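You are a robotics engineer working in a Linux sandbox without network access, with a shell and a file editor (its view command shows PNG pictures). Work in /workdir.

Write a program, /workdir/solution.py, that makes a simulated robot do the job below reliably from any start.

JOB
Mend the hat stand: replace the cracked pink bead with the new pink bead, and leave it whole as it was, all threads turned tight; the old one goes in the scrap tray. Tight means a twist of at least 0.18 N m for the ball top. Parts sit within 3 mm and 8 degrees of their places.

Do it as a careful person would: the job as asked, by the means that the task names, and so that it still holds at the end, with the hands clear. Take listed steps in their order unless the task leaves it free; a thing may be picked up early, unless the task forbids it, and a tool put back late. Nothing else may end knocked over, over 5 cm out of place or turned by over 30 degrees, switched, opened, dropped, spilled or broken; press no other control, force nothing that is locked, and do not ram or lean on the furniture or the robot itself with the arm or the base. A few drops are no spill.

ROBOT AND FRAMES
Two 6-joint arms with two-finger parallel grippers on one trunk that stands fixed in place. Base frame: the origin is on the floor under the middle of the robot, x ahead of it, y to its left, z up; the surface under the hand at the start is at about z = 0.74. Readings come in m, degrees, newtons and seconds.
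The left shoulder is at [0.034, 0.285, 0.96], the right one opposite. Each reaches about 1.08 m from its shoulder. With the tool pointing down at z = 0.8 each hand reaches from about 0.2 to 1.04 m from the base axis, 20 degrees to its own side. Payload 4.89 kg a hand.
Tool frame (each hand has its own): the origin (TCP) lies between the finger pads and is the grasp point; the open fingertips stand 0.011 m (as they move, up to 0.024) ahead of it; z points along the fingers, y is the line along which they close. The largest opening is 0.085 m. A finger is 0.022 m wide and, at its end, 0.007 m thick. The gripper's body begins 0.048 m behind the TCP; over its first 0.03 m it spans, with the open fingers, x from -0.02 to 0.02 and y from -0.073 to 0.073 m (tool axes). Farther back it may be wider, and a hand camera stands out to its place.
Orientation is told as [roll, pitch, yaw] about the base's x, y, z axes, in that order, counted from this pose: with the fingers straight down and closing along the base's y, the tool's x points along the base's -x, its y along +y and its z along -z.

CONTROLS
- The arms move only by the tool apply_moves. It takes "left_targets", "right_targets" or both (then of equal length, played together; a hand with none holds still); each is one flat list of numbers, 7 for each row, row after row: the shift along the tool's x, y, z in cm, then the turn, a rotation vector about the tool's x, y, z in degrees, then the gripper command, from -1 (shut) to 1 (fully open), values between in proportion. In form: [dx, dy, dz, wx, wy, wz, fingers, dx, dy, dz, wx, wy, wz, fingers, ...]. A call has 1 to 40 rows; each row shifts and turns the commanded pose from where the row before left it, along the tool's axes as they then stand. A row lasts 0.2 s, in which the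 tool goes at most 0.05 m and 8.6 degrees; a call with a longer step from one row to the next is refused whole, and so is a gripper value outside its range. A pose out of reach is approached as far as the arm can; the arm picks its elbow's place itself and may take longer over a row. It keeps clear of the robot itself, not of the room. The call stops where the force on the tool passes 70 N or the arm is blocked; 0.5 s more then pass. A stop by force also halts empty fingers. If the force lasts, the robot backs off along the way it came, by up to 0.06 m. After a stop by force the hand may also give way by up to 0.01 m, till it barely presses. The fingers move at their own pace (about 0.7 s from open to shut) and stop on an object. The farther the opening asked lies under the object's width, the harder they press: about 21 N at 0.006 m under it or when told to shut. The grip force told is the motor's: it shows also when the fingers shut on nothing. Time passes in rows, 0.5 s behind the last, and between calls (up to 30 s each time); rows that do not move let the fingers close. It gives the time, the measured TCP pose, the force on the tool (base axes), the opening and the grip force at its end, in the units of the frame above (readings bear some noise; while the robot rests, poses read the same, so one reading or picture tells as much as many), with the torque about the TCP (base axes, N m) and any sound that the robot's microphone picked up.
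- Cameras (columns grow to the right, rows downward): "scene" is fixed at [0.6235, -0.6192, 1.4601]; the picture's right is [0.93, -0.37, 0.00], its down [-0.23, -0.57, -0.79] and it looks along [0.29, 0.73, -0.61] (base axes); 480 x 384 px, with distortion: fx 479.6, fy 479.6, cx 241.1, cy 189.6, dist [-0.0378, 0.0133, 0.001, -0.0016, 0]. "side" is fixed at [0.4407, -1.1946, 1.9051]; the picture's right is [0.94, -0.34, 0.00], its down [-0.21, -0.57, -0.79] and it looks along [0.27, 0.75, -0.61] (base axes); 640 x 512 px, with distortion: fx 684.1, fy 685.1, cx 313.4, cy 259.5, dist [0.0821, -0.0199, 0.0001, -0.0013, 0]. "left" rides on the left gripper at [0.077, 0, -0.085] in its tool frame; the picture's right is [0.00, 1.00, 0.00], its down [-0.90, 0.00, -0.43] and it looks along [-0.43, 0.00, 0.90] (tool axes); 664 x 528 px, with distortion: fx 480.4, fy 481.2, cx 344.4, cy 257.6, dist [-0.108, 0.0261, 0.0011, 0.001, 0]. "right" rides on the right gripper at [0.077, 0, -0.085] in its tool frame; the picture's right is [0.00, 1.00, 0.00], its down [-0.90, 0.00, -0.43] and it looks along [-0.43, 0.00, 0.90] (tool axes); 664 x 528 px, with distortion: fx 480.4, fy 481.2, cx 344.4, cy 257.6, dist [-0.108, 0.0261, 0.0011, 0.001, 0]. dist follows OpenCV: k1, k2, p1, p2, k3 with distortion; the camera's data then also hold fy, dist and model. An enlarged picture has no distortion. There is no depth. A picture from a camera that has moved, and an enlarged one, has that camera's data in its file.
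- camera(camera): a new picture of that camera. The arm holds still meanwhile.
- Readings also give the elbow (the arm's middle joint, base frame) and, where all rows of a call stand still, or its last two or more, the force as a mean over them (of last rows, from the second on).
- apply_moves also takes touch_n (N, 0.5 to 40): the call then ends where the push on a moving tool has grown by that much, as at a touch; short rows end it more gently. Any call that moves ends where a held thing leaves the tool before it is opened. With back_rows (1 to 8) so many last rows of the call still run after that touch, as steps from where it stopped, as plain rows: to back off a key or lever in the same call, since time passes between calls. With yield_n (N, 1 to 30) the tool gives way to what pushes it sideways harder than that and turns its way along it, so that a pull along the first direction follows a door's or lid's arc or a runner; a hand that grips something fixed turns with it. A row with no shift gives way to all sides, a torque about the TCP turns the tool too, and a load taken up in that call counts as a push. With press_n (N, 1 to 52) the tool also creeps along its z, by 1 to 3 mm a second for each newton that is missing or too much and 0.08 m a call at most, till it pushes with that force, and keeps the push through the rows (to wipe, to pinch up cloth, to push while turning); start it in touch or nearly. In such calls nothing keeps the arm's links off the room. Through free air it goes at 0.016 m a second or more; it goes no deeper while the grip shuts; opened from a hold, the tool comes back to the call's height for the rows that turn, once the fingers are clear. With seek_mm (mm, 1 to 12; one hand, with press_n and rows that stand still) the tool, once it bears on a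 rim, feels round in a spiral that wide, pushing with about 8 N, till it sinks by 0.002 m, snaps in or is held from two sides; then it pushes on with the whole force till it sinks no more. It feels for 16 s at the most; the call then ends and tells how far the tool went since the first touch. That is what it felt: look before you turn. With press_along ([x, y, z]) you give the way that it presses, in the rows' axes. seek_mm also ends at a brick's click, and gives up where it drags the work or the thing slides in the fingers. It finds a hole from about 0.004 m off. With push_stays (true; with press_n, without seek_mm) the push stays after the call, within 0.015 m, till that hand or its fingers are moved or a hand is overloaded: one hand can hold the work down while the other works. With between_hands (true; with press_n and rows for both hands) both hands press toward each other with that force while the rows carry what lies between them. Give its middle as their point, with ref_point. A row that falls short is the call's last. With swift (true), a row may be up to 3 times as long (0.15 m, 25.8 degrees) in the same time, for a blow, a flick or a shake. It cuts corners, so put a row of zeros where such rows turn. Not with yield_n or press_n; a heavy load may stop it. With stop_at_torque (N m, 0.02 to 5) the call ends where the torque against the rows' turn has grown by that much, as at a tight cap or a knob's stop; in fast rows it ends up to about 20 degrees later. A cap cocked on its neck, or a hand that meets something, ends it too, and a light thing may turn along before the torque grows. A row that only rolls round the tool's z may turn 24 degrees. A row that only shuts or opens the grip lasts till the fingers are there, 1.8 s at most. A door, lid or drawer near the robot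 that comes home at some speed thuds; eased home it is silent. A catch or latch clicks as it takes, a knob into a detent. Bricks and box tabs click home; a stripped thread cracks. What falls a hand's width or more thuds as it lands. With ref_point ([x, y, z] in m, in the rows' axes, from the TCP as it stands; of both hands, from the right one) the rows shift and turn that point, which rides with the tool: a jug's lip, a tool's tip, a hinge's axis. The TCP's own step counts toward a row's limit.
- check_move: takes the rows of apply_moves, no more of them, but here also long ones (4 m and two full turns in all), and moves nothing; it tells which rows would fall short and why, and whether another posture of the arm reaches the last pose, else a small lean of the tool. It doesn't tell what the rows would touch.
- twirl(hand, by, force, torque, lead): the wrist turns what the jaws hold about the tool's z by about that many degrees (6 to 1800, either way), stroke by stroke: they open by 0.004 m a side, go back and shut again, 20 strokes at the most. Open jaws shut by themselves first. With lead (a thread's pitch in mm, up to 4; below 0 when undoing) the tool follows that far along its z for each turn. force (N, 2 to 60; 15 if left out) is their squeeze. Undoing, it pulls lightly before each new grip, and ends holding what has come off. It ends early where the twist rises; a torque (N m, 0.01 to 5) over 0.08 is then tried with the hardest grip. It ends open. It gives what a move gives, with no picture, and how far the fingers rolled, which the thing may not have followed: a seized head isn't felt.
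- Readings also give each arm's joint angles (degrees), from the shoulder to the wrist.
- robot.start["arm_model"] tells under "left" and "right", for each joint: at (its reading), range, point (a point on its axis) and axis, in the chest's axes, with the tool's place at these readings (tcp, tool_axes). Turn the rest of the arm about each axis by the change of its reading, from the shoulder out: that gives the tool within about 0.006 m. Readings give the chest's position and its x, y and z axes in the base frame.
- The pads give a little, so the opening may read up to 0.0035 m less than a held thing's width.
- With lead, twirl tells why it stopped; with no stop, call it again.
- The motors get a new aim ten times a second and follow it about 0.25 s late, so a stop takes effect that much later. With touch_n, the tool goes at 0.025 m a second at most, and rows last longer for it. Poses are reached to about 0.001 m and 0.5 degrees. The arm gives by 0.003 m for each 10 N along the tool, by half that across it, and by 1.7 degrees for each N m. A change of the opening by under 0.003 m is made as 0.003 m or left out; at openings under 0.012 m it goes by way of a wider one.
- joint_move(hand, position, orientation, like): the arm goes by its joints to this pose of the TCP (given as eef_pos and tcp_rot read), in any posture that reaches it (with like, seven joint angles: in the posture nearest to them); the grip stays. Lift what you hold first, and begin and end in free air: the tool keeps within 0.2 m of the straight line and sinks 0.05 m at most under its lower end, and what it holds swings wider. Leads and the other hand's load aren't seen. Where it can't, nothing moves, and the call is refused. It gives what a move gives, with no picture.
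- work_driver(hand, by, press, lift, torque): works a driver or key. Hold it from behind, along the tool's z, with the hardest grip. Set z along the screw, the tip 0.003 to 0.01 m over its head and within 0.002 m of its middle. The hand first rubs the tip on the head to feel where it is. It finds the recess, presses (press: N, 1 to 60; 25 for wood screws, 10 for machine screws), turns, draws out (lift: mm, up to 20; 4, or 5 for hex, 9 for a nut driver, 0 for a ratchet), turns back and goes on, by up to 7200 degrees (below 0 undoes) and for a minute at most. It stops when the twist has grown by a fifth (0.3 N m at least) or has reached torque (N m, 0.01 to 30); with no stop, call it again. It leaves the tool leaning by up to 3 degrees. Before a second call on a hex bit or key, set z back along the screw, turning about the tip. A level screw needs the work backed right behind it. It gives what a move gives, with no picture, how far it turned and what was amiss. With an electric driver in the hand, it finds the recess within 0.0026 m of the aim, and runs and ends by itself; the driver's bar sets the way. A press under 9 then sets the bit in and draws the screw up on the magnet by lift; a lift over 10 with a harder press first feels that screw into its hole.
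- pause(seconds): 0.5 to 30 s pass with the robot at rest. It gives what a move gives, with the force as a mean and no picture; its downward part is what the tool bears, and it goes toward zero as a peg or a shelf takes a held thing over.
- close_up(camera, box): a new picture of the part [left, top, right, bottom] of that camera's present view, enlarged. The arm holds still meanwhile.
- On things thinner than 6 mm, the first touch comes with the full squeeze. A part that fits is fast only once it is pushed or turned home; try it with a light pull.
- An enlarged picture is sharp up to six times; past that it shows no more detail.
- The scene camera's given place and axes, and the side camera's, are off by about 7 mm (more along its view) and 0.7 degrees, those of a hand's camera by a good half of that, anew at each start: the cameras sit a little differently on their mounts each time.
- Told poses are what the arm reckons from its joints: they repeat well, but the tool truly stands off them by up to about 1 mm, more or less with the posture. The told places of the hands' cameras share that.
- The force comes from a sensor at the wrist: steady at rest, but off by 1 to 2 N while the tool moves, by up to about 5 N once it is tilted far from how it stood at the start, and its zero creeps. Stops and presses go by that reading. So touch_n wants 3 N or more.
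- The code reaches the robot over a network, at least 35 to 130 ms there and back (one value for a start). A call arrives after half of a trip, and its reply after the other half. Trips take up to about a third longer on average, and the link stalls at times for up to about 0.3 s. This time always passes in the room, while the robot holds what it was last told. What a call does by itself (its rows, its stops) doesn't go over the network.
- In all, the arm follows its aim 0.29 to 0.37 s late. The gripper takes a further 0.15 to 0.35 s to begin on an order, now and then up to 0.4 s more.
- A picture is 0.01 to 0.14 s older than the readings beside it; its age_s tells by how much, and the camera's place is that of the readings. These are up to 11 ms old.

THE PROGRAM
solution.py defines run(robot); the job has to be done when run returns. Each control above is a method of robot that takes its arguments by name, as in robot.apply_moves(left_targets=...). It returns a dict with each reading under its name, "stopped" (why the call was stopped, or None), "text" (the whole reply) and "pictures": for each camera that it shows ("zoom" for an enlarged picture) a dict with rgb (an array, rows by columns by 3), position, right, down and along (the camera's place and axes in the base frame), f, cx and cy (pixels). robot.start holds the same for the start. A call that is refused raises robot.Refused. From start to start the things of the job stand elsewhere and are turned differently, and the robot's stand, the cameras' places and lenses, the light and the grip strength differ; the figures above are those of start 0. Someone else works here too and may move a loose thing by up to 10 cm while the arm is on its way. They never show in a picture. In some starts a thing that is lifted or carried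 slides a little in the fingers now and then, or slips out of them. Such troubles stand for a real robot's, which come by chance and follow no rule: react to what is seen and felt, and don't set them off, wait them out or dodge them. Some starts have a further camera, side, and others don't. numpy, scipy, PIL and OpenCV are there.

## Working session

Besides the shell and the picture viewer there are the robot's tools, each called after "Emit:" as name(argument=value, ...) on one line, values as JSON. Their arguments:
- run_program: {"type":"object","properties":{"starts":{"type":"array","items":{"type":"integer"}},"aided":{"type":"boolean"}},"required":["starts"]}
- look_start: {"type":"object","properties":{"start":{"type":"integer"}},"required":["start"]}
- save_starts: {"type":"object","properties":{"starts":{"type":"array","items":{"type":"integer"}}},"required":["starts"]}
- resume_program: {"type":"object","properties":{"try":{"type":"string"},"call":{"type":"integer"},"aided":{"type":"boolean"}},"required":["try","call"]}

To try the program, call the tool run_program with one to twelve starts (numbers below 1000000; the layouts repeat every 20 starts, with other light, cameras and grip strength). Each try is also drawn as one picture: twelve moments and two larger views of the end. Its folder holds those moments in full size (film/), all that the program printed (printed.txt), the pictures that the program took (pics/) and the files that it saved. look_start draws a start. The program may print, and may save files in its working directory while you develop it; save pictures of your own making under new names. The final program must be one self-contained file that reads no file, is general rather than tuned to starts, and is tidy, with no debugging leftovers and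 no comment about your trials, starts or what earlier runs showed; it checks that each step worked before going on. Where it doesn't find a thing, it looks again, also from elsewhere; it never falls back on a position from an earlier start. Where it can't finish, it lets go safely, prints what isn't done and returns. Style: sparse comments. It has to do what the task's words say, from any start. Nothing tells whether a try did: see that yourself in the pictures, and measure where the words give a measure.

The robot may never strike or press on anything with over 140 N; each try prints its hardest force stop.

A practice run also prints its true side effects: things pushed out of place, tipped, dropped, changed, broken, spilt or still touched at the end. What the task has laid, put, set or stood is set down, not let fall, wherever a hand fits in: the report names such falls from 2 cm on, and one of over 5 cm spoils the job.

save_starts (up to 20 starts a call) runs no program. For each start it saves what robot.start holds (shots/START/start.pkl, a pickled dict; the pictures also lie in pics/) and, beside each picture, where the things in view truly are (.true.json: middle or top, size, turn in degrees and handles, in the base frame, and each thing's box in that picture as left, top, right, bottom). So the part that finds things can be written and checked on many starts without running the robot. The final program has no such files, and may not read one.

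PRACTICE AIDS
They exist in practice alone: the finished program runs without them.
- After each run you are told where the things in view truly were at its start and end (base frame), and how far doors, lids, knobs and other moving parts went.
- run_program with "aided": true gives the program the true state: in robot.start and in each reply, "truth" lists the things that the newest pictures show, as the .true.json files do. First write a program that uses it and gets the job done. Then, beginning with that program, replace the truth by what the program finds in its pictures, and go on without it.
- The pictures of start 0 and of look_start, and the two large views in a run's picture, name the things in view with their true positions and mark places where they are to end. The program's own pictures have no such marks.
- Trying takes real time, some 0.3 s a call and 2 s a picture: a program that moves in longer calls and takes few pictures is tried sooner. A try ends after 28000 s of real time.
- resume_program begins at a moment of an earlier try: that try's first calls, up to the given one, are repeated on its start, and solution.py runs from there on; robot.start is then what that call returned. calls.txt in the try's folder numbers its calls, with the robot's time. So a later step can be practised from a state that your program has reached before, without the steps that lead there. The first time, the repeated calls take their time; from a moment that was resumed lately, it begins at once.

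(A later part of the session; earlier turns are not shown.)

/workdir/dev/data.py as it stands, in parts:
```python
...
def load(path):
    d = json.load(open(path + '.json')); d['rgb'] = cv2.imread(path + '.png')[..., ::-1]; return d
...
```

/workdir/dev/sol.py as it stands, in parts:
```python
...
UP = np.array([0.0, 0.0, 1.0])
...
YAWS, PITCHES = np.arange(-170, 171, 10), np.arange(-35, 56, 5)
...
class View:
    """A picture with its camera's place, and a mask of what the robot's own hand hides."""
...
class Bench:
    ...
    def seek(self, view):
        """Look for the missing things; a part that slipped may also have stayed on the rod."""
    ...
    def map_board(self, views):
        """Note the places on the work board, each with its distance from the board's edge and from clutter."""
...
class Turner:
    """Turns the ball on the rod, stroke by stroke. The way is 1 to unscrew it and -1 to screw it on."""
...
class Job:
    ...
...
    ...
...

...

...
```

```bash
    def release(self):
        self.hand.set_opening(self.ball.opening)
        self.follow(self.look_from(self.start_yaw)[1] - self.bias)

    def grip(self):
        self.hand.settle(Pose(self.stand.seat(self.ball), self.start_yaw, self.pitch))
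        self.tare()
        self.hand.close_on(self.ball)

    def bear(self, force):
        """Press on the ball with this force; it keeps the foot from turning along."""
        for _ in range(3):
            if abs(force - self.push) < 1.5:
                break
            self.hand.nudge(UP * np.clip(0.0003 * (self.push - force), -0.004, 0.004))

    def stroke(self, angle, rate, **options):
        before = self.hand.pose.yaw
        stopped = self.hand.twist(self.way * angle, rate, self.way * angle / 360 * THREAD_LEAD, **options)
        self.stand.lift += (self.hand.pose.yaw - before) / 360 * THREAD_LEAD
        return stopped

    def comes_off(self):
        """Try the ball with a light pull."""
        self.bear(0)
        self.hand.nudge(UP * 0.003)
        if self.push > -3:
            return True
        self.hand.nudge(-UP * 0.003)
        return False

    def unscrew(self):
        """Ends holding the ball, free of the thread."""
        for count in range(self.most_strokes):
            self.grip()
            if count == 0:
                for force in (14, 22, 30):
                    self.bear(force)
                    self.stroke(18, 4)
                    if self.torque < 0.25:
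                        break
            self.bear(2)
            self.stroke(self.azimuth + self.sweep - self.hand.pose.yaw, self.rate)
            if self.stand.lift > THREAD_LENGTH - 0.0005 and self.comes_off():
                return
            self.release()
        raise Setback("the ball top does not come off")

    def tighten(self):
        """Turn in small steps until the twist is high enough. False if the ball is not down yet."""
        self.bear(14)
        self.stroke(25, 2, stop_at_torque=TIGHT - 0.04)
        for _ in range(8):
            torques = []
            for _ in range(4):
                self.hand.pause()
                torques.append(self.torque)
            if np.mean(torques) > TIGHT:
                return True
            self.stroke(3, 2)
        return False

    def screw_home(self):
        seated = False
        for _ in range(self.most_strokes):
            self.grip()
            if seated:
                seated, tight = False, self.tighten()
            else:
                near = self.stand.lift < 0.0025
                self.bear(8 if near else 3)
                seated, tight = self.stroke(2 * self.sweep, 8 if near else self.rate, stop_at_torque=0.1), False
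            self.release()
            if tight:
                return
        raise Setback("the ball top does not get tight")


class Job:
    def __init__(self, robot):
        readings = dict(robot.start)
        self.robot, self.bench = robot, Bench()
        self.stand, self.tray = self.bench.stand, self.bench.tray
        self.hands = [Hand(robot, side, readings) for side in ("left", "right")]
        self.active, self.tight, self.checked = None, False, False

    # Getting about

    def travel(self, hand, goal):
        """Take a hand to a pose, straight or over the things on the table, with the other hand at rest."""
        if self.active not in (None, hand):
            self.travel(self.active, self.active.rest)
        self.active = hand
        start, top = hand.pose, self.bench.level + ROD_HEIGHT + (0.1 if self.bench.ball in self.stand.stack else 0.065)

        def raised(pose, pull):
            inward = unit((hand.shoulder - pose.place) * [1, 1, 0])
            return pose.shifted(pull * inward + UP * max(top - pose.place[2], 0))

        pulls = sorted(itertools.product((0, 0.04, 0.1, 0.2), repeat=2), key=sum)
        routes = [[raised(start, first), raised(goal, last), goal] for first, last in pulls]
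        if norm(goal.place - start.place) < 0.25 or min(start.place[2], goal.place[2]) > self.bench.level + 0.15:
            routes.insert(0, [goal])
        margins = []
        for route in routes:
            margins.append(self.margin(hand, route))
            if margins[-1] >= 0:
                break
        if max(margins) < -0.012:
            raise Setback(f"the {hand.side} hand finds no clear way")
        hand.move(*routes[np.argmax(margins)])
        hand.settle(goal, 0.003)
        self.active = None if goal is hand.rest else hand

    def margin(self, hand, route):
        """By how much a route keeps the gap it should: 25 mm, or less close to its two ends."""
        legs = [between(a, b, 0.008) for a, b in zip([hand.pose, *route], route)]
        path = Pose(*map(np.concatenate, zip(*legs)))
        room, slack = self.bench.room(hand.balls(path)), hand.slack(path)
        gaps = [room[end] - 0.002 + 0.15 * norm(path.place - path.place[end]) for end in (0, -1)]
        if slack.min() < min(slack[0], 0) - 0.001 or room.min() < min(room[0], room[-1], 0.003) - 0.002:
            return -1.0
        return (room - np.minimum(np.minimum(*gaps), 0.025)).min()

    def withdraw(self, hand):
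        """Take the open fingers away from what stands between them."""
        pose = hand.pose
        ways = [pose.shifted(pose.turn @ way) for way in ((0, 0, -0.08), (0.06, 0, -0.005), (-0.06, 0, -0.005))]
        margins = [self.margin(hand, [way]) - 0.01 * k for k, way in enumerate(ways)]
        hand.move(ways[np.argmax(margins)], step=0.02)

    def viewpoint(self, hand, point, offset, yaw, pitch):
        """The free pose nearest to this yaw and pitch that has the point at an offset in the tool's frame."""
        yaws, pitches = map(np.ravel, np.meshgrid(np.r_[yaw, hand.azimuth(point) + YAWS], np.r_[pitch, -45, PITCHES]))
        poses = aimed(point, np.array(offset), yaws, pitches)
        free = (hand.slack(poses) > 0.002) & (self.bench.room(hand.balls(poses)) > 0.008)
        if not free.any():
            raise Setback(f"the {hand.side} hand cannot get near enough")
        return poses.at(np.where(free, np.abs(yaws - yaw) / 4 + np.abs(pitches - pitch), np.inf).argmin())

    def nearest(self, point):
        return min(self.hands, key=lambda hand: norm(point - hand.shoulder))

    # Looking

    def views(self):
        """Views of the table: from the resting hands, from the fixed cameras, then from closer by."""
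        for hand in sorted(self.hands, key=lambda hand: hand is not self.active):
            hand.opening = 0.085
            self.travel(hand, hand.rest)
            yield hand.look()
        for camera in ("scene", "side"):
            if camera in self.robot.start["pictures"]:
                yield View(self.robot.camera(camera=camera)["pictures"][camera])
        for hand, (x, y) in itertools.product(self.hands, ((0.85, 0.1), (0.85, 0.45), (0.55, 0.45), (0.55, 0.1))):
            point = np.array([x, y * hand.sign, self.bench.level])
            self.travel(hand, self.viewpoint(hand, point, (0, 0, 0.36), hand.azimuth(point) + 160 * hand.sign, 25))
            yield hand.look()

    def find_missing(self):
        views = []
        for view in self.views():
            views.append(view)
            for seen in views[::-1] if self.bench.spots is None else [view]:
                self.bench.seek(seen)
            if self.bench.spots is None and len(views) > 1 and self.stand.place is not None:
                self.bench.map_board(views[:2])
            if not self.bench.missing and self.bench.spots is not None:
                return
        for part in self.bench.loose:
            part.mistaken = []
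        raise Setback("cannot see the " + " nor the ".join(thing.name for thing in self.bench.missing))

    def calibrate(self):
        for hand in self.hands:
            pictures = [self.robot.start["pictures"][hand.side]]
            for goal in (hand.rest, hand.rest.shifted([0.05, -0.1 * hand.sign, -0.05]), hand.rest):
                self.travel(hand, goal)
                pictures.append(hand.picture())
                if hand.calibrate(pictures):
                    break

    def inspect(self, hand, thing, pose):
        """Measure a thing from a pose. True if it was about where it had been thought to be."""
        before = thing.place
        for turn in (0, 30, -30):
            nearby = aimed(before, (before - pose.place) @ pose.turn, pose.yaw + turn, pose.pitch)
            if hand.slack(nearby) > 0:
                self.travel(hand, nearby.back(abs(turn) / 1000) if hand.slack(nearby.back(0.03)) > 0 else nearby)
                if self.bench.notice(hand.look(), thing):
                    return norm(thing.place - before) < 0.012
        raise self.bench.lose(thing)

    def seek_hole(self):
        """Look at a ball that has rolled from above and from three sides, to learn which way up it is."""
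        ball = self.bench.ball
        hand = self.nearest(ball.place)
        for yaw, pitch in ((160 * hand.sign, 25), (100 * hand.sign, -35), (0, -35), (-100 * hand.sign, -35)):
            if not ball.axis_known:
                self.inspect(hand, ball, self.viewpoint(hand, ball.place, (0, 0, 0.07),
                                                        hand.azimuth(ball.place) + yaw, pitch))

    # Planning grips

    def options(self, hand, part, point, seat, pitches=PITCHES):
        """The poses in which a hand can hold a part at a point, and how good each is."""
        azimuth, on_rod = hand.azimuth(point), norm((point - self.stand.place)[:2]) < 0.01
        yaws, pitches = map(np.ravel, np.meshgrid(azimuth + YAWS, pitches))
        poses = aimed(point, seat, yaws, pitches)
        rise = self.stand.tip[2] + part.half + 0.03 - point[2] if on_rod else 0.05
        ways = [poses.back(d) for d in (0, 0.02, 0.05, 0.08)] + [poses.shifted(UP * rise * k) for k in (0.5, 1)]
        skip = [part] + self.stand.stack * int(on_rod)
        slack = np.min([hand.slack(way) for way in ways], 0)
        room = np.min([self.bench.room(hand.balls(way, part.opening), skip) for way in ways], 0)
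        lean = poses.turn[:, :, 2] @ heading(azimuth)
        merit = (np.minimum(room, 0.012) + 0.2 * np.minimum(room, 0.03) + 0.1 * np.minimum(slack, 0.03) + 0.005 * lean
                 - 2e-4 * np.abs(pitches - 35) - 5e-6 * np.abs(yaws - hand.pose.yaw))
        usable = (slack > 0.003) & (room > -0.001)
        return poses.at(usable), merit[usable]

    @staticmethod
    def misses(part, axes, ends, want):
        """The angles from the wanted axis for a part that is held with each of the axes, at each of the ends."""
        cosines = axes @ (want @ ends.turn).T
        return degrees_of(np.abs(cosines) if part.shape is BEAD else cosines)

    def plan_grip(self, part, goal, want, hands, pitches):
        """The hand and the pose to take a part in, so that it can be set down at the goal the wanted way up."""
        plans = []
        for hand in hands:
            starts, merit = self.options(hand, part, self.bench.where(part), part.seat, pitches)
            if not len(merit):
                continue
            axes = part.axis @ starts.turn
            if part.shape is BEAD:
                merit -= 10 * (np.abs(axes[:, 1]) > 0.3)
            if goal is not None:
                ends, end_merit = self.options(hand, part, goal, part.seat)
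                merit += (end_merit - 0.002 * self.misses(part, axes, ends, want)).max(1) if len(end_merit) else -1
            plans.append((merit.max() + 0.004 * (hand is self.active), hand, starts.at(merit.argmax())))
        if not plans:
            raise Setback(f"no hand can get at the {part.name}")
        return max(plans, key=lambda plan: plan[0])[1:]

    def plan_end(self, hand, point, want=UP):
        ends, merit = self.options(hand, hand.load, point, hand.seat)
        if not len(merit):
            raise Setback(f"the {hand.side} hand cannot take the {hand.load.name} to its place")
        return ends.at((merit - 0.002 * self.misses(hand.load, hand.load_axis, ends, want)).argmax())

    # Taking and leaving parts

    def reach_in(self, hand, part, grip):
        """Bring the open fingers round a part and centre them on it by sight."""
        found = Sighting(1.0, self.bench.where(part), part.axis)
        if hand.move(aimed(found.place, part.seat, grip.yaw, grip.pitch), step=0.02, touch_n=7):
            raise Setback(f"the fingers met something on the way to the {part.name}")
        for _ in range(3):
            guess, found = found.place, hand.spot(hand.view(hand.picture()), part, found.place, found.axis)
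            if not found:
                raise Setback(f"the {part.name} is not between the fingers")
            hand.settle(aimed(found.place, part.seat, grip.yaw, grip.pitch), 0.0005)
            if norm(found.place - guess) < 0.004:
                break
        return found

    def fetch(self, part, goal, want=UP, hands=None, pitches=PITCHES):
        """Take a part up, clear of the rod or the board, and return the hand that has it."""
        on_rod, looked = part in self.stand.stack, None
        for _ in range(6):
            hand, grip = self.plan_grip(part, goal, want, hands or self.hands, pitches)
            if looked is hand and np.hypot(grip.yaw - hand.pose.yaw, grip.pitch - hand.pose.pitch) < 25:
                break
            hand.opening = part.opening
            looked = hand if self.inspect(hand, self.stand if on_rod else part, grip.back(0.08)) else None
        else:
            raise Setback(f"the {part.name} does not stay in its place")
        self.travel(hand, grip.back(0.06))
        found = self.reach_in(hand, part, grip)
        hand.close_on(part)
        self.carry(hand, part, found)
        return hand

    def carry(self, hand, part, found):
        hand.hold(part, found)
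        self.bench.take(part)
        self.lift(hand)

    def lift(self, hand):
        on_rod = norm((hand.held - self.stand.place)[:2]) < 0.015
        height = (self.stand.tip[2] + 0.025 if on_rod else self.bench.level + 0.045) + hand.load.half
        for _ in range(3):
            if hand.held[2] > height - 0.006:
                return
            point, pose = np.r_[hand.held[:2], height], hand.pose
            straight = pose.shifted(point - hand.held)
            hand.move(straight if hand.slack(straight) > 0 else self.viewpoint(hand, point, hand.seat, *pose[1:]),
                      step=0.01)
            hand.look()
        raise Setback(f"the {hand.load.name} does not come up")

    def set_down(self, hand, floor, want=UP):
        part = hand.load
        grip = self.plan_end(hand, floor + UP * part.radius, want)
        self.travel(hand, grip.shifted(UP * 0.045))
        hand.look()
        point = floor + UP * part.rest_height(hand.turn @ hand.load_axis)
        hand.move(aimed(point + UP * 0.012, hand.seat, grip.yaw, grip.pitch), step=0.015)
        if not hand.move(aimed(point - UP * 0.016, hand.seat, grip.yaw, grip.pitch), step=0.002, touch_n=4):
            raise Setback(f"the {part.name} finds nothing to stand on")
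        if hand.held[2] > point[2] + 0.014:
            raise Setback(f"something is in the way of the {part.name}")
        hand.let_go()
        if part.tilt(part.axis) < 18:
            part.axis = UP
        self.bench.loose.append(part)
        self.withdraw(hand)
        self.inspect(hand, part, hand.pose)

    def parking(self, part, hand):
        return self.bench.free_spot(part, [hand, self.nearest(self.destination(part))])

    def destination(self, part):
        return self.tray.place + UP * (TRAY_FLOOR + part.half) if part is self.bench.cracked else self.stand.seat(part)

    def park(self, hand, want=UP):
        spot = self.parking(hand.load, hand)
        for _ in range(3):
            grip = self.plan_end(hand, spot + UP * hand.load.radius, want)
            self.travel(hand, self.viewpoint(hand, spot, (0, 0, 0.205), grip.yaw, grip.pitch))
            self.bench.notice(hand.look())
            before, spot = spot, self.parking(hand.load, hand)
            if norm(spot - before) < 0.04:
                break
        self.set_down(hand, spot, want)

    def sight_rod(self, hand, plan):
        """Look past the held part at the rod, from beside the pose that the plan gives for it."""
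        for _ in range(4):
            grip = plan()
            if self.inspect(hand, self.stand, self.viewpoint(hand, self.stand.tip, (0.05, 0, 0.06), *grip[1:])):
                return grip
        raise Setback("the hat stand does not stay in its place")

    def thread(self, hand, plan, within, **touch):
        """Lower the held part over the rod's tip until it is seated."""
        part = hand.load
        for miss in np.r_[np.zeros((2, 3)), 0.002 * circle(UP, 4)]:
            _, yaw, pitch = self.sight_rod(hand, plan)
            over = self.stand.tip + UP * part.half + miss
            self.travel(hand, self.viewpoint(hand, over + UP * 0.018, hand.seat, yaw, pitch))
            hand.look()
            if part.tilt(orient(yaw, pitch) @ hand.load_axis) > 5:
                raise Setback(f"the {part.name} sits askew in the fingers")
            if hand.slack(aimed(over + UP * 0.004, hand.seat, yaw, pitch)) < -0.002:
                raise Setback(f"the {part.name} sits too low in the fingers")
            hand.settle(aimed(over + UP * 0.004, hand.seat, yaw, pitch))
            seat = self.stand.seat(part) + miss
            hand.move(aimed(seat - UP * 0.005, hand.seat, yaw, pitch), **touch)
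            hand.look()
            if hand.held[2] < seat[2] + within:
                return
            self.lift(hand)
        raise Setback(f"the {part.name} does not go on the rod")

    def reach_ball(self, way):
        ball = self.bench.ball
        for _ in range(4):
            turner = Turner(self.hands, self.bench, way)
            hand, middle = turner.hand, self.stand.seat(ball)
            hand.opening = ball.opening
            if self.inspect(hand, self.stand, self.viewpoint(hand, middle, (0, 0, 0.085), turner.azimuth, -35)):
                self.travel(hand, self.viewpoint(hand, self.stand.seat(ball), (0, 0, 0.06), turner.azimuth, -30))
                turner.follow(self.reach_in(hand, ball, Pose(middle, turner.azimuth, turner.pitch)).place)
                return turner
        raise Setback("the hat stand does not stay in its place")

    # The steps

    def take_ball_off(self):
        turner = self.reach_ball(1)
        turner.centre()
        if not self.bench.level_known:
            self.stand.place, self.stand.lift = self.stand.place + UP * self.stand.lift, 0.0
            self.bench.level, self.bench.level_known = self.stand.place[2], True
        self.tight = False
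        turner.unscrew()
        self.stand.lift = THREAD_LENGTH
        self.carry(turner.hand, turner.ball, Sighting(1.0, turner.hand.pose.place, UP))
        self.park(turner.hand)

    def take_bead_off(self):
        part = self.stand.stack[-1]
        self.park(self.fetch(part, self.parking(part, self.nearest(self.stand.place)) + UP * part.half))

    def scrap(self):
        hand = self.fetch(self.bench.cracked, self.destination(self.bench.cracked))
        for _ in range(4):
            grip = self.plan_end(hand, self.destination(hand.load))
            if self.inspect(hand, self.tray, self.viewpoint(hand, self.tray.place, (0, 0, 0.205), *grip[1:])):
                return self.set_down(hand, self.tray.place + UP * TRAY_FLOOR)
        raise Setback("the scrap tray does not stay in its place")

    def stand_up(self, part):
        """Turn a part that has rolled back upright. A ball whose hole is hidden is turned to show it."""
        if not part.axis_known:
            self.seek_hole()
        if not part.axis_known or part.tilt(part.axis) > 10:
            hand = self.nearest(part.place)
            want = UP if part.axis_known else heading(hand.azimuth(part.place) + 40 * hand.sign)
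            self.park(self.fetch(part, self.parking(part, hand) + UP * part.radius, want), want)

    def put_bead_on(self, part):
        hand = self.fetch(part, self.stand.seat(part))
        self.thread(hand, lambda: self.plan_end(hand, self.stand.seat(part)), 0.004, step=0.003, touch_n=9)
        hand.let_go()
        part.axis = UP
        self.stand.stack.append(part)
        self.withdraw(hand)
        self.inspect(hand, self.stand, hand.pose)

    def put_ball_on(self):
        ball, turner = self.bench.ball, Turner(self.hands, self.bench, -1)
        hand, pitch = turner.hand, turner.pitch
        if not len(self.options(hand, ball, ball.place, ball.seat, [pitch])[1]):
            return self.park(self.fetch(ball, self.parking(ball, hand) + UP * ball.half))
        self.fetch(ball, None, hands=[hand], pitches=[pitch])
        self.stand.lift = THREAD_LENGTH

        def plan():
            nonlocal turner
            turner = Turner([hand], self.bench, -1)
            if turner.pitch < pitch:
                raise Setback("the ball top needs another grip")
            if turner.pitch > pitch:
                turner.pitch, turner.sweep, turner.start_yaw, turner.rate = pitch, 30, turner.azimuth + 30, 8
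            turner.tare()
            return Pose(self.stand.tip, turner.start_yaw, pitch)

        self.thread(hand, plan, 0.0015, step=0.001, touch_n=5)
        turner.stroke(2 * turner.sweep, 8, pivot=hand.seat)
        if turner.comes_off():
            raise Setback("the thread of the ball top does not take")
        hand.let_go()
        self.stand.stack.append(ball)
        turner.follow(ball.place)
        self.screw_home(turner)

    def screw_home(self, turner):
        turner.centre()
        turner.screw_home()
        self.withdraw(turner.hand)
        self.tight = True

    def check(self):
        """Look the finished work over."""
        for thing in (self.stand, self.bench.cracked):
            hand = self.nearest(thing.place)
            point = self.stand.seat(self.bench.new) if thing is self.stand else thing.place
            self.inspect(hand, thing, self.viewpoint(hand, point, (0, 0, 0.2), hand.azimuth(point), -30))
        self.checked = True

    def next_step(self):
        bench, stack = self.bench, self.stand.stack
        whole = stack[:2] + [bench.new, bench.teal, bench.ball]
        if bench.missing or bench.spots is None:
            return self.find_missing
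        if stack != whole[:len(stack)] or self.tight and self.stand.lift > 0.0025:
            if stack[-1] is bench.ball:
                return self.take_ball_off
            return self.scrap if stack[-1] is bench.cracked else self.take_bead_off
        if not self.tray.holds(bench.cracked.place):
            return self.scrap
        if stack != whole:
            part = whole[len(stack)]
            if not part.axis_known or part.tilt(part.axis) > 10:
                return lambda: self.stand_up(part)
            return self.put_ball_on if part is bench.ball else lambda: self.put_bead_on(part)
        if not self.tight:
            return lambda: self.screw_home(self.reach_ball(-1))
        return None if self.checked else self.check

    def recover(self):
        """After a setback: set down what is still held, note what slipped away, and get the fingers clear."""
        hand = self.active
        if hand is None:
            return
        part, hand.load = hand.load, None
        hand.pause(2)
        if part and hand.gripping():
            hand.load = part
            hand.look()
            self.lift(hand)
            return self.park(hand)
        if part:
            part.place, part.axis, part.axis_known, part.mistaken = None, UP, part.shape is BEAD, []
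            self.bench.loose.append(part)
        hand.set_opening(max(hand.opening, 0.07))
        if self.bench.room(hand.balls(between(hand.pose, hand.pose, 1))).min() < 0.03:
            self.withdraw(hand)

    def finish(self):
        """Leave nothing in the fingers and take the hand away."""
        hand = self.active
        if hand and hand.load:
            hand.move(hand.pose.shifted(UP * (self.bench.level - hand.held[2])), step=0.003, touch_n=5)
            hand.let_go()
            self.withdraw(hand)
        if hand:
            self.travel(hand, hand.rest)

    def undone(self):
        bench, stack = self.bench, self.stand.stack
        scrapped = bench.cracked in bench.known and self.tray in bench.known and self.tray.holds(bench.cracked.place)
        return [text for done, text in ((scrapped, "the cracked bead is not in the scrap tray"),
                                        (stack[2:3] == [bench.new], "the new bead is not on the stand"),
                                        (stack[3:4] == [bench.teal], "the teal bead is not in its place"),
                                        (self.tight, "the ball top is not screwed back on")) if not done]

    def attempt(self, action):
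        try:
            action()
            return True
        except (Setback, self.robot.Refused) as setback:
            print(f"Setback: {setback}")
            return False

    def run(self):
        self.attempt(self.calibrate)
        failures = 0
        for _ in range(60):
            step = self.next_step()
            if step is None or failures > 12:
                break
            if not self.attempt(step):
                failures += 1
                any(self.attempt(self.recover) for _ in range(3))
        self.attempt(self.finish)
        undone = self.undone()
        print("Not done: " + "; ".join(undone) if undone else "The hat stand is mended.")


def run(robot):
    Job(robot).run()
EOF
cat > dev/e_dbg.py <<'EOF'


# ---- dev only
import time, traceback, functools
np.set_printoptions(precision=1, suppress=True, linewidth=220)
TRUTH, DBG = {}, dict(n=0, t0=time.time(), job=None)
NAMES = {"new pink bead": "pink bead", "hat stand": "hat stand foot"}
def terr(name, place):
    t = TRUTH.get(NAMES.get(name, name))
    if not t or place is None: return ""
    return f" err{(np.array(place) - t['centre'])[:3 if 'stand' not in name and 'tray' not in name else 2] * 1000} tilt{t['tilt']}"
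def log(*a):
    j = DBG["job"]; print(f"[{DBG['n']} t={j.hands[0].readings['clock']:.0f} r={time.time() - DBG['t0']:.0f}]", *a, flush=True)
class Spy:
    def __init__(s, robot): s._r = robot; s.start = robot.start; s.Refused = robot.Refused
    def __getattr__(s, name):
        def f(**kw):
            rep = getattr(s._r, name)(**kw); DBG["n"] += 1
            for o in rep.get("truth") or []: TRUTH[o["name"]] = o
            extra = [l for l in rep["text"].split("\n") if "sound" in l.lower() or "heard" in l.lower()]
            if extra: log("   SOUND", extra)
            return rep
        return f
def wrapm(cls, name, before=None, after=None):
    f = getattr(cls, name)
    @functools.wraps(f)
    def g(s, *a, **k):
        if before: before(s, *a, **k)
        r = f(s, *a, **k)
        if after: after(s, r, *a, **k)
        return r
    setattr(cls, name, g)
def ps(p): return f"{p.place * 1000} y{p.yaw:.0f} p{p.pitch:.0f}"
for n in ("find_missing", "take_ball_off", "take_bead_off", "scrap", "stand_up", "put_bead_on", "put_ball_on", "screw_home", "check", "recover", "finish", "seek_hole", "park"):
    wrapm(Job, n, before=lambda s, *a, n=n, **k: log("==", n, *[getattr(x, "name", "") for x in a]))
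wrapm(Job, "plan_grip", after=lambda s, r, part, *a: log("  plan", part.name, r[0].side, ps(r[1])))
wrapm(Job, "set_down", before=lambda s, hand, floor, *a: log("  set_down at", floor * 1000))
wrapm(Bench, "put", after=lambda s, r, thing, found: log("  put", thing.name, found.place * 1000, f"s{found.share:.2f} ax{np.round(found.axis, 2).tolist()}", terr(thing.name, found.place)))
def _spot(s, r, view, part, place, axis):
    log("    spot", part.name, r and f"tool{(r.place - s.reading('eef_pos')) @ s.turn * 1000} at{r.place * 1000} s{r.share:.2f} tilt{part.tilt(r.axis):.1f}" + terr(part.name, r.place), f"w{s.reading('width')} F{s.reading('force')}")
wrapm(Hand, "spot", after=_spot)
wrapm(Hand, "calibrate", after=lambda s, r, *a: log("calib", s.side, r, s.camera_eye * 1000))
wrapm(Hand, "let_go", before=lambda s: log("  let_go", s.held * 1000, "F", s.reading("force")))
wrapm(Turner, "centre", after=lambda s, r: log("  centre", s.hand.side, s.pitch, s.sweep, s.stand.seat(s.ball) * 1000, "bias", s.bias * 1000, terr("ball top", s.stand.seat(s.ball))))
def yaws(): return [TRUTH.get(n, {}).get("yaw") for n in ("ball top", "hat stand foot")]
wrapm(Turner, "stroke", after=lambda s, r, angle, rate, **k: log(f"  stroke {angle:.0f}@{rate} stop={r} yaw{s.hand.pose.yaw - s.azimuth:.0f} lift{s.stand.lift * 1000:.2f} push{s.push:.1f} T{s.torque:.2f} F{s.hand.reading('force')}", yaws()))
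wrapm(Turner, "comes_off", after=lambda s, r: log("  comes_off", r, f"{s.push:.1f}"))
wrapm(Turner, "tighten", after=lambda s, r: log("  tighten", r, f"T{s.torque:.2f}"))
_fh = find_hole
def find_hole(view, middle):
    r = _fh(view, middle)
    if r is not None: log("  HOLE", np.round(r, 2).tolist(), "tilt", degrees_of(-r[2]))
    return r
_att = Job.attempt
def attempt(s, action):
    r = _att(s, action)
    if not r: log("^^^ setback")
    return r
Job.attempt = attempt
def run(robot):
    job = DBG["job"] = Job(Spy(robot))
    try: job.run()
    except Exception: traceback.print_exc(file=__import__("sys").stdout)
    log("end")
EOF
cat > dev/build.sh <<'EOF'
#!/bin/bash
# build.sh [extra dev files]: dev/sol.py is the clean program; solution.py = clean + extras
cd /workdir; cat dev/a_core.py dev/b_find.py dev/c_hand.py dev/d_job.py > dev/sol.py
cat dev/sol.py "$@" > solution.py; python -c "import ast;ast.parse(open('solution.py').read())"; wc -l dev/sol.py
EOF
dev/build.sh dev/e_dbg.py; python -m pyflakes dev/sol.py 2>&1 | head
```

```text
1425 dev/sol.py
python3.13: No module named pyflakes
```

```bash
cd /workdir && wc -l dev/[a-e]_*.py && python - <<'EOF'
import sys,pickle,time; sys.path.insert(0,'dev')
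from sol import *
np.set_printoptions(precision=3,suppress=True)
class R: 
    class Refused(Exception): pass
r=R(); r.start=pickle.load(open('shots/3/start.pkl','rb'))
j=Job(r); b=j.bench
for c in r.start['pictures']:
    t=time.time(); b.seek(View(r.start['pictures'][c])); print(c,[(x.name,x.place) for x in b.things],time.time()-t)
b.map_board([View(r.start['pictures'][c]) for c in ('left','right')])
for p in (b.cracked,b.new):
    t=time.time(); h,g=j.plan_grip(p,j.destination(p),UP,j.hands,PITCHES); print(h.side,g,time.time()-t)
print(j.parking(b.ball,j.hands[1])); T=Turner(j.hands,b,1); print(T.hand.side,T.pitch,T.sweep)
EOF
```

```text
  220 dev/a_core.py
  373 dev/b_find.py
  231 dev/c_hand.py
  601 dev/d_job.py
   64 dev/e_dbg.py
 1489 total
scene [('hat stand', array([ 0.888, -0.111,  0.749])), ('scrap tray', array([ 0.744, -0.007,  0.749])), ('new pink bead', array([0.768, 0.162, 0.764]))] 2.2230656147003174
right [('hat stand', array([ 0.888, -0.111,  0.749])), ('scrap tray', array([ 0.744, -0.007,  0.749])), ('new pink bead', array([0.768, 0.162, 0.764]))] 0.003237009048461914
left [('hat stand', array([ 0.888, -0.111,  0.749])), ('scrap tray', array([ 0.744, -0.007,  0.749])), ('new pink bead', array([0.768, 0.162, 0.764]))] 0.002442598342895508
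side [('hat stand', array([ 0.888, -0.111,  0.749])), ('scrap tray', array([ 0.744, -0.007,  0.749])), ('new pink bead', array([0.768, 0.162, 0.764]))] 0.0023212432861328125
right Pose(place=array([ 0.885, -0.113,  0.864]), yaw=np.float64(-158.28904854678436), pitch=np.int64(35)) 0.5538060665130615
right Pose(place=array([0.765, 0.159, 0.771]), yaw=np.float64(-139.0164769724579), pitch=np.int64(35)) 0.4364817142486572
[ 0.883 -0.256  0.749]
right -5 60
```

Emit:
run_program(starts=[0], aided=true)

```text
start 0: the program ran to its end; ended at 397 s after 282 calls; force stops 0; side effects: hs teal is still touched; picture: runs/008_start0/film.png
truly, at the start (base frame, m): hat stand foot middle [0.856, 0.073, 0.835], turned -97.0 degrees; white bead middle [0.856, 0.073, 0.785], turned -97.0 degrees; yellow bead middle [0.856, 0.073, 0.821], turned -97.0 degrees; pink bead middle [0.863, 0.187, 0.767], turned 68.0 degrees; teal bead middle [0.856, 0.073, 0.893], turned -97.0 degrees; ball top middle [0.856, 0.073, 0.937], turned -97.0 degrees; cracked pink bead middle [0.856, 0.073, 0.857], turned -97.0 degrees; scrap top [0.813, -0.116, 0.753], turned -90.0 degrees; scrap tray middle [0.813, -0.116, 0.761], turned -90.0 degrees
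truly, at the end (base frame, m): hat stand foot middle [0.858, 0.074, 0.835], turned -89.0 degrees; white bead middle [0.858, 0.074, 0.785], turned -89.0 degrees; yellow bead middle [0.858, 0.074, 0.821], turned -89.0 degrees; pink bead middle [0.858, 0.073, 0.857], turned 100.0 degrees; teal bead middle [0.779, 0.036, 0.958], turned -110.0 degrees; ball top middle [0.856, 0.305, 0.775], turned 141.0 degrees; cracked pink bead middle [0.812, -0.117, 0.771], turned -102.0 degrees; scrap top [0.813, -0.116, 0.753], turned -90.0 degrees; mending board middle [0.893, 0.084, 0.744], turned -90.0 degrees; scrap tray middle [0.813, -0.116, 0.761], turned -90.0 degrees
245 t=337 r=431]     spot new pink bead tool[-1.1 -0.   8.1] at[859.   73.2 956.3] s0.92 tilt0.2 err[-0.   0.2  1.3] tilt0 w0.0448 F[-1.4  1.4 -1.3]
[252 t=350 r=454]     spot new pink bead tool[-1.1  0.   7.9] at[858.4  73.  858.1] s0.78 tilt0.0 err[ 0.4 -0.   1.1] tilt0 w0.0448 F[-0.5  1.3 -0.6]
[252 t=350 r=454]   let_go [858.4  73.  858.1] F [-0.5  1.3 -0.6]
[257 t=355 r=458]   put hat stand [858.4  73.1 749.1] s0.58 ax[0.0, 0.0, 1.0]  err[ 0.4 -0.9] tilt0
[257 t=355 r=459] == put_bead_on teal bead
[257 t=355 r=459]   plan teal bead left [956.7 232.8 775.6] y-173 p35
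[261 t=370 r=468]   put teal bead [961.1 233.8 767.8] s0.94 ax[-0.0, -0.0, 1.0]  err[ 0.1 -0.2  0.8] tilt0
[261 t=370 r=468]   plan teal bead left [957.4 233.3 774.9] y-173 p35
[265 t=376 r=472]     spot teal bead tool[-0.4  0.5  7.5] at[960.7 233.4 767.7] s0.96 tilt0.6 err[-0.3 -0.6  0.7] tilt0 w0.0605 F[-0.9  1.6 -1.2]
[273 t=384 r=482]     spot teal bead tool[-0.5  0.1  8.3] at[961.  234.3 811.7] s0.90 tilt0.9 err[0.  0.3 0.7] tilt1 w0.044 F[-0.5  1.3 -2.1]
[276 t=390 r=487]     spot teal bead tool[-0.6  0.   8.6] at[786.6  78.9 935.1] s0.89 tilt0.3 err[-0.4 -0.1  1.1] tilt0 w0.044 F[-0.5  1.5 -2. ]
[279 t=393 r=491]     spot teal bead tool[-0.5  0.   8.5] at[779.2  35.9 959.1] s0.92 tilt0.6 err[ 0.2 -0.1  1.1] tilt1 w0.044 F[ 0.   1.4 -1.8]
Setback: the hat stand is not where it was
[279 t=393 r=492] ^^^ setback
[279 t=393 r=492] == recover
[282 t=397 r=496]     spot teal bead tool[-0.5  0.   8.5] at[779.2  35.9 959. ] s0.91 tilt0.6 err[ 0.2 -0.1  1. ] tilt1 w0.044 F[ 0.4  1.6 -1.5]
Traceback (most recent call last):
  File "solution.py", line 1487, in run
    try: job.run()
         ~~~~~~~^^
  File "solution.py", line 1418, in run
    any(self.attempt(self.recover) for _ in range(3))
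    ~~~^^^^^^^^^^^^^^^^^^^^^^^^^^^^^^^^^^^^^^^^^^^^^^
  File "solution.py", line 1418, in <genexpr>
    any(self.attempt(self.recover) for _ in range(3))
        ~~~~~~~~~~~~^^^^^^^^^^^^^^
  File "solution.py", line 1481, in attempt
    r = _att(s, action)
  File "solution.py", line 1403, in attempt
    action()
    ~~~~~~^^
  File "solution.py", line 1454, in g
    r = f(s, *a, **k)
  File "solution.py", line 1374, in recover
    self.lift(hand)
    ~~~~~~~~~^^^^^^
  File "solution.py", line 1171, in lift
    on_rod = norm((hand.held - self.stand.place)[:2]) < 0.015
                   ~~~~~~~~~~^~~~~~~~~~~~~~~~~~
TypeError: unsupported operand type(s) for -: 'float' and 'NoneType'
[282 t=397 r=496] end
```

```bash
cd /workdir && cut -c1-190 runs/008_start0/printed.txt | head -130; ls runs/008_start0/pics | grep png | tail -8
```

```text
[3 t=3 r=3] calib left True [ 73.1   2.3 -71.9]
[6 t=6 r=5] calib right True [ 75.4  -1.2 -82.4]
[6 t=6 r=5] == find_missing
[9 t=8 r=9]   put hat stand [855.7  73.9 745.3] s0.90 ax[0.0, 0.0, 1.0]  err[-0.3  0.9] tilt0
[9 t=8 r=9]   put scrap tray [ 811.3 -117.1  744.7] s1.00 ax[0.0, 1.0, 0.0]  err[-1.7 -1.1] tilt0
[9 t=8 r=9]   put new pink bead [859.6 189.3 765.2] s0.88 ax[-0.02, 0.99, 0.13]  err[-3.4  2.3 -1.8] tilt0
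[12 t=12 r=12] == take_ball_off
[15 t=17 r=16]   put hat stand [855.1  73.  748.9] s0.83 ax[0.0, 0.0, 1.0]  err[-0.9 -0. ] tilt0
[19 t=22 r=21]     spot ball top tool[-1.   0.2  0.7] at[856.1  73.  935.7] s0.78 tilt0.0 err[ 0.1  0.  -1.3] tilt0 w0.0691 F[ 0.4 -0.1  0.4]
[26 t=30 r=26]     spot ball top tool[-0.4 -0.5 -0.7] at[855.8  73.4 936.2] s0.80 tilt0.0 err[-0.2  0.4 -0.8] tilt0 w0.0691 F[0.6 0.  0.1]
[29 t=34 r=29]     spot ball top tool[-0.2  0.8 -0.3] at[856.   73.2 936. ] s0.83 tilt0.0 err[ 0.   0.2 -1. ] tilt0 w0.0691 F[ 0.1  0.  -0.2]
[32 t=37 r=32]     spot ball top tool[-0.1 -0.2 -0.3] at[855.5  73.3 936. ] s0.85 tilt0.0 err[-0.5  0.3 -1. ] tilt0 w0.0691 F[0.4 0.4 0.4]
[32 t=37 r=32]   centre left 0 150 [855.8  73.3 936.4] bias [-0.3 -0.  -0.4]  err[-0.2  0.3 -0.6] tilt0
[41 t=49 r=54]   stroke 18@4 stop=False yaw-132 lift0.06 push10.9 T0.04 F[-1.2  1.5 11.6] [-79.0, -97.0]
[45 t=56 r=77]   stroke 282@24 stop=False yaw150 lift1.04 push3.5 T0.03 F[0.9 0.8 4.2] [-157.0, -97.0]
[50 t=64 r=84]     spot ball top tool[0.5 0.6 0.3] at[855.8  72.7 936.6] s0.80 tilt0.0 err[-0.2 -0.3 -1.4] tilt0 w0.0688 F[ 0.4 -0.4 -0.5]
[54 t=71 r=104]   stroke 300@24 stop=False yaw150 lift1.70 push2.1 T0.01 F[0.5 0.1 2.3] [144.0, -97.0]
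[58 t=77 r=110]     spot ball top tool[-0.4 -0.6  0.1] at[856.1  73.  938.1] s0.76 tilt0.0 err[ 0.1 -0.  -0.9] tilt0 w0.0688 F[ 0.1  0.4 -0.3]
[66 t=89 r=134]   stroke 300@24 stop=False yaw150 lift3.22 push-0.2 T0.01 F[0.6 0.1 0.2] [84.0, -97.0]
[74 t=99 r=142]     spot ball top tool[ 0.2 -0.4  0.9] at[855.7  72.8 938.9] s0.83 tilt0.0 err[-0.3 -0.2 -1.1] tilt0 w0.0696 F[0.1 0.3 0.1]
[80 t=108 r=157]   stroke 300@24 stop=False yaw150 lift4.01 push-0.1 T0.02 F[ 0.1  0.3 -0.1] [25.0, -97.0]
[84 t=114 r=162]     spot ball top tool[-0.  -0.1  0.2] at[855.5  72.7 940.1] s0.83 tilt0.0 err[-0.5 -0.3 -0.9] tilt0 w0.0696 F[ 0.1 -0.1  0. ]
[91 t=125 r=183]   stroke 300@24 stop=False yaw150 lift5.14 push0.4 T0.02 F[1.9 2.3 0.7] [-36.0, -92.0]
[95 t=130 r=190]     spot ball top tool[ 1.  -1.4  0.1] at[856.9  74.  941.4] s0.76 tilt0.0 err[-0.1  0.  -0.6] tilt0 w0.0696 F[0.5 0.2 0. ]
[103 t=143 r=215]   stroke 300@24 stop=False yaw150 lift6.47 push3.3 T0.03 F[ 0.4 -0.7  3.2] [-95.0, -92.0]
[110 t=152 r=223]     spot ball top tool[-0.1  0.2  0.9] at[857.   73.7 942.3] s0.83 tilt0.0 err[ 0.  -0.3 -0.7] tilt0 w0.0696 F[ 0.3  0.1 -0.1]
[116 t=161 r=239]   stroke 300@24 stop=False yaw150 lift7.42 push0.7 T0.01 F[ 2.  -0.2  0.4] [-155.0, -89.0]
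[120 t=167 r=244]     spot ball top tool[-0.  -0.2  0.8] at[857.3  73.3 942.9] s0.85 tilt0.0 err[-0.7 -0.7 -1.1] tilt0 w0.0696 F[0.5 0.5 0.6]
[125 t=175 r=259]   stroke 300@24 stop=False yaw150 lift8.01 push-0.3 T0.02 F[-0.6  0.1  0. ] [145.0, -89.0]
[126 t=176 r=263]   comes_off True -1.2
[129 t=179 r=266]     spot ball top tool[ 0.5 -0.  -0.5] at[857.8  73.1 972.7] s0.89 tilt0.0 err[-0.2  0.1 -0.3] tilt0 w0.0536 F[ 0.5 -0.2 -0.8]
[129 t=179 r=266] == park 
[132 t=182 r=270]     spot ball top tool[ 0.4 -0.1 -0.7] at[855.2 303.2 953.6] s0.78 tilt0.5 err[0.2 0.2 0.6] tilt0 w0.0536 F[0.2 0.7 0.1]
[132 t=182 r=270]   set_down at [855.7 303.9 748.8]
[135 t=186 r=274]     spot ball top tool[ 0.4 -0.  -0.2] at[855.5 303.5 821. ] s0.76 tilt0.3 err[-0.5 -0.5 -0. ] tilt0 w0.0536 F[0.5 0.1 0.4]
[137 t=189 r=278]   let_go [856.  305.  774.5] F [-0.1  0.2  1.2]
[142 t=195 r=283]   put ball top [856.3 303.9 775.7] s0.83 ax[0.0, 0.0, 1.0]  err[ 0.3 -1.1  0.7] tilt0
[142 t=195 r=283] == take_bead_off
[142 t=195 r=284]   plan teal bead left [854.2  74.9 899.9] y155 p35
[145 t=198 r=287]   put hat stand [858.1  73.3 749.2] s0.67 ax[0.0, 0.0, 1.0]  err[ 0.1 -0.7] tilt0
[145 t=198 r=288]   plan teal bead left [854.7  74.9 900.4] y155 p35
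[149 t=205 r=293]     spot teal bead tool[-0.9 -0.4  7.5] at[857.8  73.4 894. ] s0.89 tilt0.0 err[-0.2 -0.6  1. ] tilt0 w0.0605 F[-1.   1.1 -1.9]
[157 t=214 r=304]     spot teal bead tool[-0.8 -0.   9.3] at[857.7  73.4 963.2] s0.88 tilt0.4 err[-0.3 -0.6  1.2] tilt0 w0.044 F[-0.3  1.6 -2.4]
[157 t=214 r=304] == park 
[160 t=218 r=310]     spot teal bead tool[-0.8  0.   9.1] at[910.3 334.5 909.1] s0.84 tilt0.2 err[ 0.3 -0.5  1.1] tilt0 w0.044 F[-0.8  0.1 -1.6]
[160 t=218 r=310]   set_down at [960.7 233.9 748.8]
[163 t=222 r=314]     spot teal bead tool[-0.8  0.   9.1] at[961.1 234.9 816.6] s0.89 tilt0.2 err[ 0.1 -0.1  0.6] tilt0 w0.044 F[-1.6  0.1 -1.4]
[165 t=226 r=318]   let_go [960.9 233.2 768.3] F [-0.2  0.7 -0.5]
[170 t=231 r=324]   put teal bead [960.5 233.2 768.5] s0.91 ax[0.0, -0.0, 1.0]  err[-0.5 -0.8  1.5] tilt0
[170 t=231 r=324] == scrap
[170 t=231 r=325]   plan cracked pink bead left [854.7  74.9 864.4] y155 p35
[173 t=236 r=329]   put hat stand [857.9  73.4 749. ] s0.61 ax[0.0, 0.0, 1.0]  err[-0.1 -0.6] tilt0
[173 t=236 r=330]   plan cracked pink bead left [854.4  74.9 864.1] y155 p35
[177 t=242 r=335]     spot cracked pink bead tool[-0.1  0.8  7. ] at[858.   73.4 858.3] s0.78 tilt0.1 err[-0.  -0.6  1.3] tilt0 w0.06 F[-0.6  1.  -1.5]
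[185 t=252 r=346]     spot cracked pink bead tool[-1.6  0.1  7.7] at[857.4  73.6 963.3] s0.76 tilt0.4 err[ 0.4 -0.4  1.3] tilt0 w0.044 F[-0.4  1.5 -2.6]
[188 t=256 r=351]     spot cracked pink bead tool[-1.6  0.1  7.7] at[719.5 -47.5 905.9] s0.79 tilt0.5 err[-0.5 -0.5  0.9] tilt0 w0.044 F[-0.9  0.7 -1.5]
[188 t=256 r=351]   put scrap tray [ 812.5 -117.6  747.3] s1.00 ax[-0.01, 1.0, 0.0]  err[-0.5 -1.6] tilt0
[188 t=256 r=351]   set_down at [ 812.5 -117.6  751.3]
[191 t=260 r=354]     spot cracked pink bead tool[-1.5  0.   7.5] at[ 812.4 -118.   819.5] s0.84 tilt0.3 err[ 0.4 -0.   1.5] tilt0 w0.044 F[-1.4  0.8 -1.8]
[193 t=263 r=359]   let_go [ 812.  -118.   772.3] F [-0.9  0.9 -0.5]
[198 t=268 r=364]   put cracked pink bead [ 811.7 -117.6  772.8] s0.90 ax[-0.0, 0.0, 1.0]  err[-0.3 -0.6  1.8] tilt0
[198 t=268 r=364] == stand_up new pink bead
[198 t=268 r=364]   plan new pink bead left [859.4 192.4 772.7] y-87 p-15
[202 t=280 r=372]   put new pink bead [862.2 188.7 768.1] s0.89 ax[-0.0, -0.0, 1.0]  err[-0.8  1.7  1.1] tilt0
[202 t=280 r=373]   plan new pink bead left [860.1 191.9 775.2] y123 p35
[205 t=289 r=378]   put new pink bead [862.3 187.4 769.3] s0.93 ax[-0.0, 0.0, 1.0]  err[-0.7  0.4  2.3] tilt0
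[205 t=289 r=379]   plan new pink bead left [860.3 190.5 776.4] y123 p35
[209 t=295 r=384]     spot new pink bead tool[-1.7  0.4  9. ] at[862.4 187.2 767.9] s0.93 tilt0.1 err[-0.6  0.2  0.9] tilt0 w0.0608 F[-0.7  0.8 -1.1]
[214 t=300 r=391]     spot new pink bead tool[-0.9  0.   8.1] at[862.5 187.1 811.8] s0.89 tilt0.7 err[ 0.5 -0.9  0.8] tilt1 w0.0448 F[-1.   0.3 -1.8]
[214 t=300 r=391] == park  
[217 t=304 r=395]     spot new pink bead tool[-1.  -0.   8.2] at[687.  236.2 909.9] s0.87 tilt0.3 err[ 0.  -0.8  0.9] tilt0 w0.0448 F[-0.7  1.6 -2.7]
[217 t=304 r=395]   set_down at [795.7 203.9 748.8]
[220 t=307 r=398]     spot new pink bead tool[-1.   0.   8.1] at[795.3 203.5 817.2] s0.87 tilt0.1 err[0.3 0.5 1.2] tilt0 w0.0448 F[-0.9  0.9 -2.1]
[222 t=311 r=403]   let_go [796.  204.1 768. ] F [-0.9  0.9 -0.9]
[227 t=316 r=408]   put new pink bead [795.7 204.2 768.8] s0.94 ax[0.0, -0.0, 1.0]  err[-0.3  0.2  1.8] tilt0
[227 t=316 r=408] == put_bead_on new pink bead
[227 t=316 r=409]   plan new pink bead left [792.1 205.2 775.9] y164 p35
[230 t=319 r=411]   put new pink bead [795.7 204.1 769. ] s0.93 ax[0.0, -0.0, 1.0]  err[-0.3  0.1  2. ] tilt0
[230 t=319 r=412]   plan new pink bead left [792.  205.1 776.1] y164 p35
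[234 t=325 r=416]     spot new pink bead tool[-1.7  0.1  8.7] at[796. 204. 768.] s0.97 tilt0.2 err[0. 0. 1.] tilt0 w0.0608 F[-0.9  1.1 -1.3]
[239 t=330 r=423]     spot new pink bead tool[-1.1  0.   8. ] at[795.7 204.2 811.4] s0.90 tilt0.3 err[-0.3  0.2  0.4] tilt0 w0.0448 F[-0.6  1.5 -2.3]
[242 t=334 r=427]     spot new pink bead tool[-1.1  0.   8. ] at[792.8 102.7 934.9] s0.89 tilt0.3 err[-0.2 -0.3  0.9] tilt0 w0.0448 F[-0.9  1.6 -2. ]
[242 t=334 r=427]   put hat stand [858.6  73.1 749. ] s0.72 ax[0.0, 0.0, 1.0]  err[ 0.6 -0.9] tilt0
[245 t=337 r=431]     spot new pink bead tool[-1.1 -0.   8.1] at[859.   73.2 956.3] s0.92 tilt0.2 err[-0.   0.2  1.3] tilt0 w0.0448 F[-1.4  1.4 -1.3]
[252 t=350 r=454]     spot new pink bead tool[-1.1  0.   7.9] at[858.4  73.  858.1] s0.78 tilt0.0 err[ 0.4 -0.   1.1] tilt0 w0.0448 F[-0.5  1.3 -0.6]
[252 t=350 r=454]   let_go [858.4  73.  858.1] F [-0.5  1.3 -0.6]
[257 t=355 r=458]   put hat stand [858.4  73.1 749.1] s0.58 ax[0.0, 0.0, 1.0]  err[ 0.4 -0.9] tilt0
[257 t=355 r=459] == put_bead_on teal bead
[257 t=355 r=459]   plan teal bead left [956.7 232.8 775.6] y-173 p35
[261 t=370 r=468]   put teal bead [961.1 233.8 767.8] s0.94 ax[-0.0, -0.0, 1.0]  err[ 0.1 -0.2  0.8] tilt0
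[261 t=370 r=468]   plan teal bead left [957.4 233.3 774.9] y-173 p35
[265 t=376 r=472]     spot teal bead tool[-0.4  0.5  7.5] at[960.7 233.4 767.7] s0.96 tilt0.6 err[-0.3 -0.6  0.7] tilt0 w0.0605 F[-0.9  1.6 -1.2]
[273 t=384 r=482]     spot teal bead tool[-0.5  0.1  8.3] at[961.  234.3 811.7] s0.90 tilt0.9 err[0.  0.3 0.7] tilt1 w0.044 F[-0.5  1.3 -2.1]
[276 t=390 r=487]     spot teal bead tool[-0.6  0.   8.6] at[786.6  78.9 935.1] s0.89 tilt0.3 err[-0.4 -0.1  1.1] tilt0 w0.044 F[-0.5  1.5 -2. ]
[279 t=393 r=491]     spot teal bead tool[-0.5  0.   8.5] at[779.2  35.9 959.1] s0.92 tilt0.6 err[ 0.2 -0.1  1.1] tilt1 w0.044 F[ 0.   1.4 -1.8]
Setback: the hat stand is not where it was
[279 t=393 r=492] ^^^ setback
[279 t=393 r=492] == recover
[282 t=397 r=496]     spot teal bead tool[-0.5  0.   8.5] at[779.2  35.9 959. ] s0.91 tilt0.6 err[ 0.2 -0.1  1. ] tilt1 w0.044 F[ 0.4  1.6 -1.5]
Traceback (most recent call last):
  File "solution.py", line 1487, in run
    try: job.run()
         ~~~~~~~^^
  File "solution.py", line 1418, in run
    any(self.attempt(self.recover) for _ in range(3))
    ~~~^^^^^^^^^^^^^^^^^^^^^^^^^^^^^^^^^^^^^^^^^^^^^^
  File "solution.py", line 1418, in <genexpr>
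    any(self.attempt(self.recover) for _ in range(3))
        ~~~~~~~~~~~~^^^^^^^^^^^^^^
  File "solution.py", line 1481, in attempt
    r = _att(s, action)
  File "solution.py", line 1403, in attempt
    action()
    ~~~~~~^^
  File "solution.py", line 1454, in g
    r = f(s, *a, **k)
  File "solution.py", line 1374, in recover
    self.lift(hand)
    ~~~~~~~~~^^^^^^
  File "solution.py", line 1171, in lift
    on_rod = norm((hand.held - self.stand.place)[:2]) < 0.015
                   ~~~~~~~~~~^~~~~~~~~~~~~~~~~~
TypeError: unsupported operand type(s) for -: 'float' and 'NoneType'
[282 t=397 r=496] end
289_left.png
294_left.png
299_left.png
303_left.png
311_left.png
315_left.png
318_left.png
321_left.png
```

```bash
cd /workdir && cat dev/mont.py; python dev/mont.py my/a.png 3 500 runs/008_start0/pics/{294,315,318}_left.png; ls runs/008_start0/pics | grep png | tail -14 | tr '\n' ' '; tail -30 runs/008_start0/calls.txt | cut -c1-150
```

```text
import sys,cv2,numpy as np
out=sys.argv[1]; cols=int(sys.argv[2]); w=int(sys.argv[3]); fs=sys.argv[4:]
h=int(w*0.8); ims=[]
for f in fs:
    im=cv2.imread(f); s=min(w/im.shape[1],h/im.shape[0]); im=cv2.resize(im,None,fx=s,fy=s,interpolation=cv2.INTER_AREA if s<1 else cv2.INTER_CUBIC)
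    c=np.zeros((h,w,3),np.uint8); c[:im.shape[0],:im.shape[1]]=im[:h,:w]
    p=f.split('/'); cv2.putText(c,(p[1] if len(p)>2 else '')+' '+p[-1],(4,14),0,0.45,(0,255,0),1); ims.append(c)
while len(ims)%cols: ims.append(np.zeros((h,w,3),np.uint8))
cv2.imwrite(out,np.vstack([np.hstack(ims[i:i+cols]) for i in range(0,len(ims),cols)]))
262_left.png 265_left.png 269_left.png 275_left.png 278_left.png 281_left.png 289_left.png 294_left.png 299_left.png 303_left.png 311_left.png 315_left.png 318_left.png 321_left.png 253 351.2 s apply_moves
254 353.1 s apply_moves
255 354.1 s apply_moves
256 355.2 s pause
257 355.2 s camera
258 364.8 s apply_moves
259 368.8 s apply_moves
260 369.9 s pause
261 370.0 s camera
262 371.5 s apply_moves
263 374.8 s apply_moves
264 375.8 s pause
265 375.9 s camera
266 377.0 s apply_moves
267 378.0 s apply_moves
268 379.1 s apply_moves
269 380.1 s apply_moves
270 381.6 s apply_moves
271 383.5 s apply_moves
272 384.5 s pause
273 384.6 s camera
274 388.4 s apply_moves
275 389.5 s pause
276 389.5 s camera
277 391.8 s apply_moves
278 392.9 s pause
279 392.9 s camera
280 395.9 s pause
281 396.9 s pause
282 397.0 s camera
```

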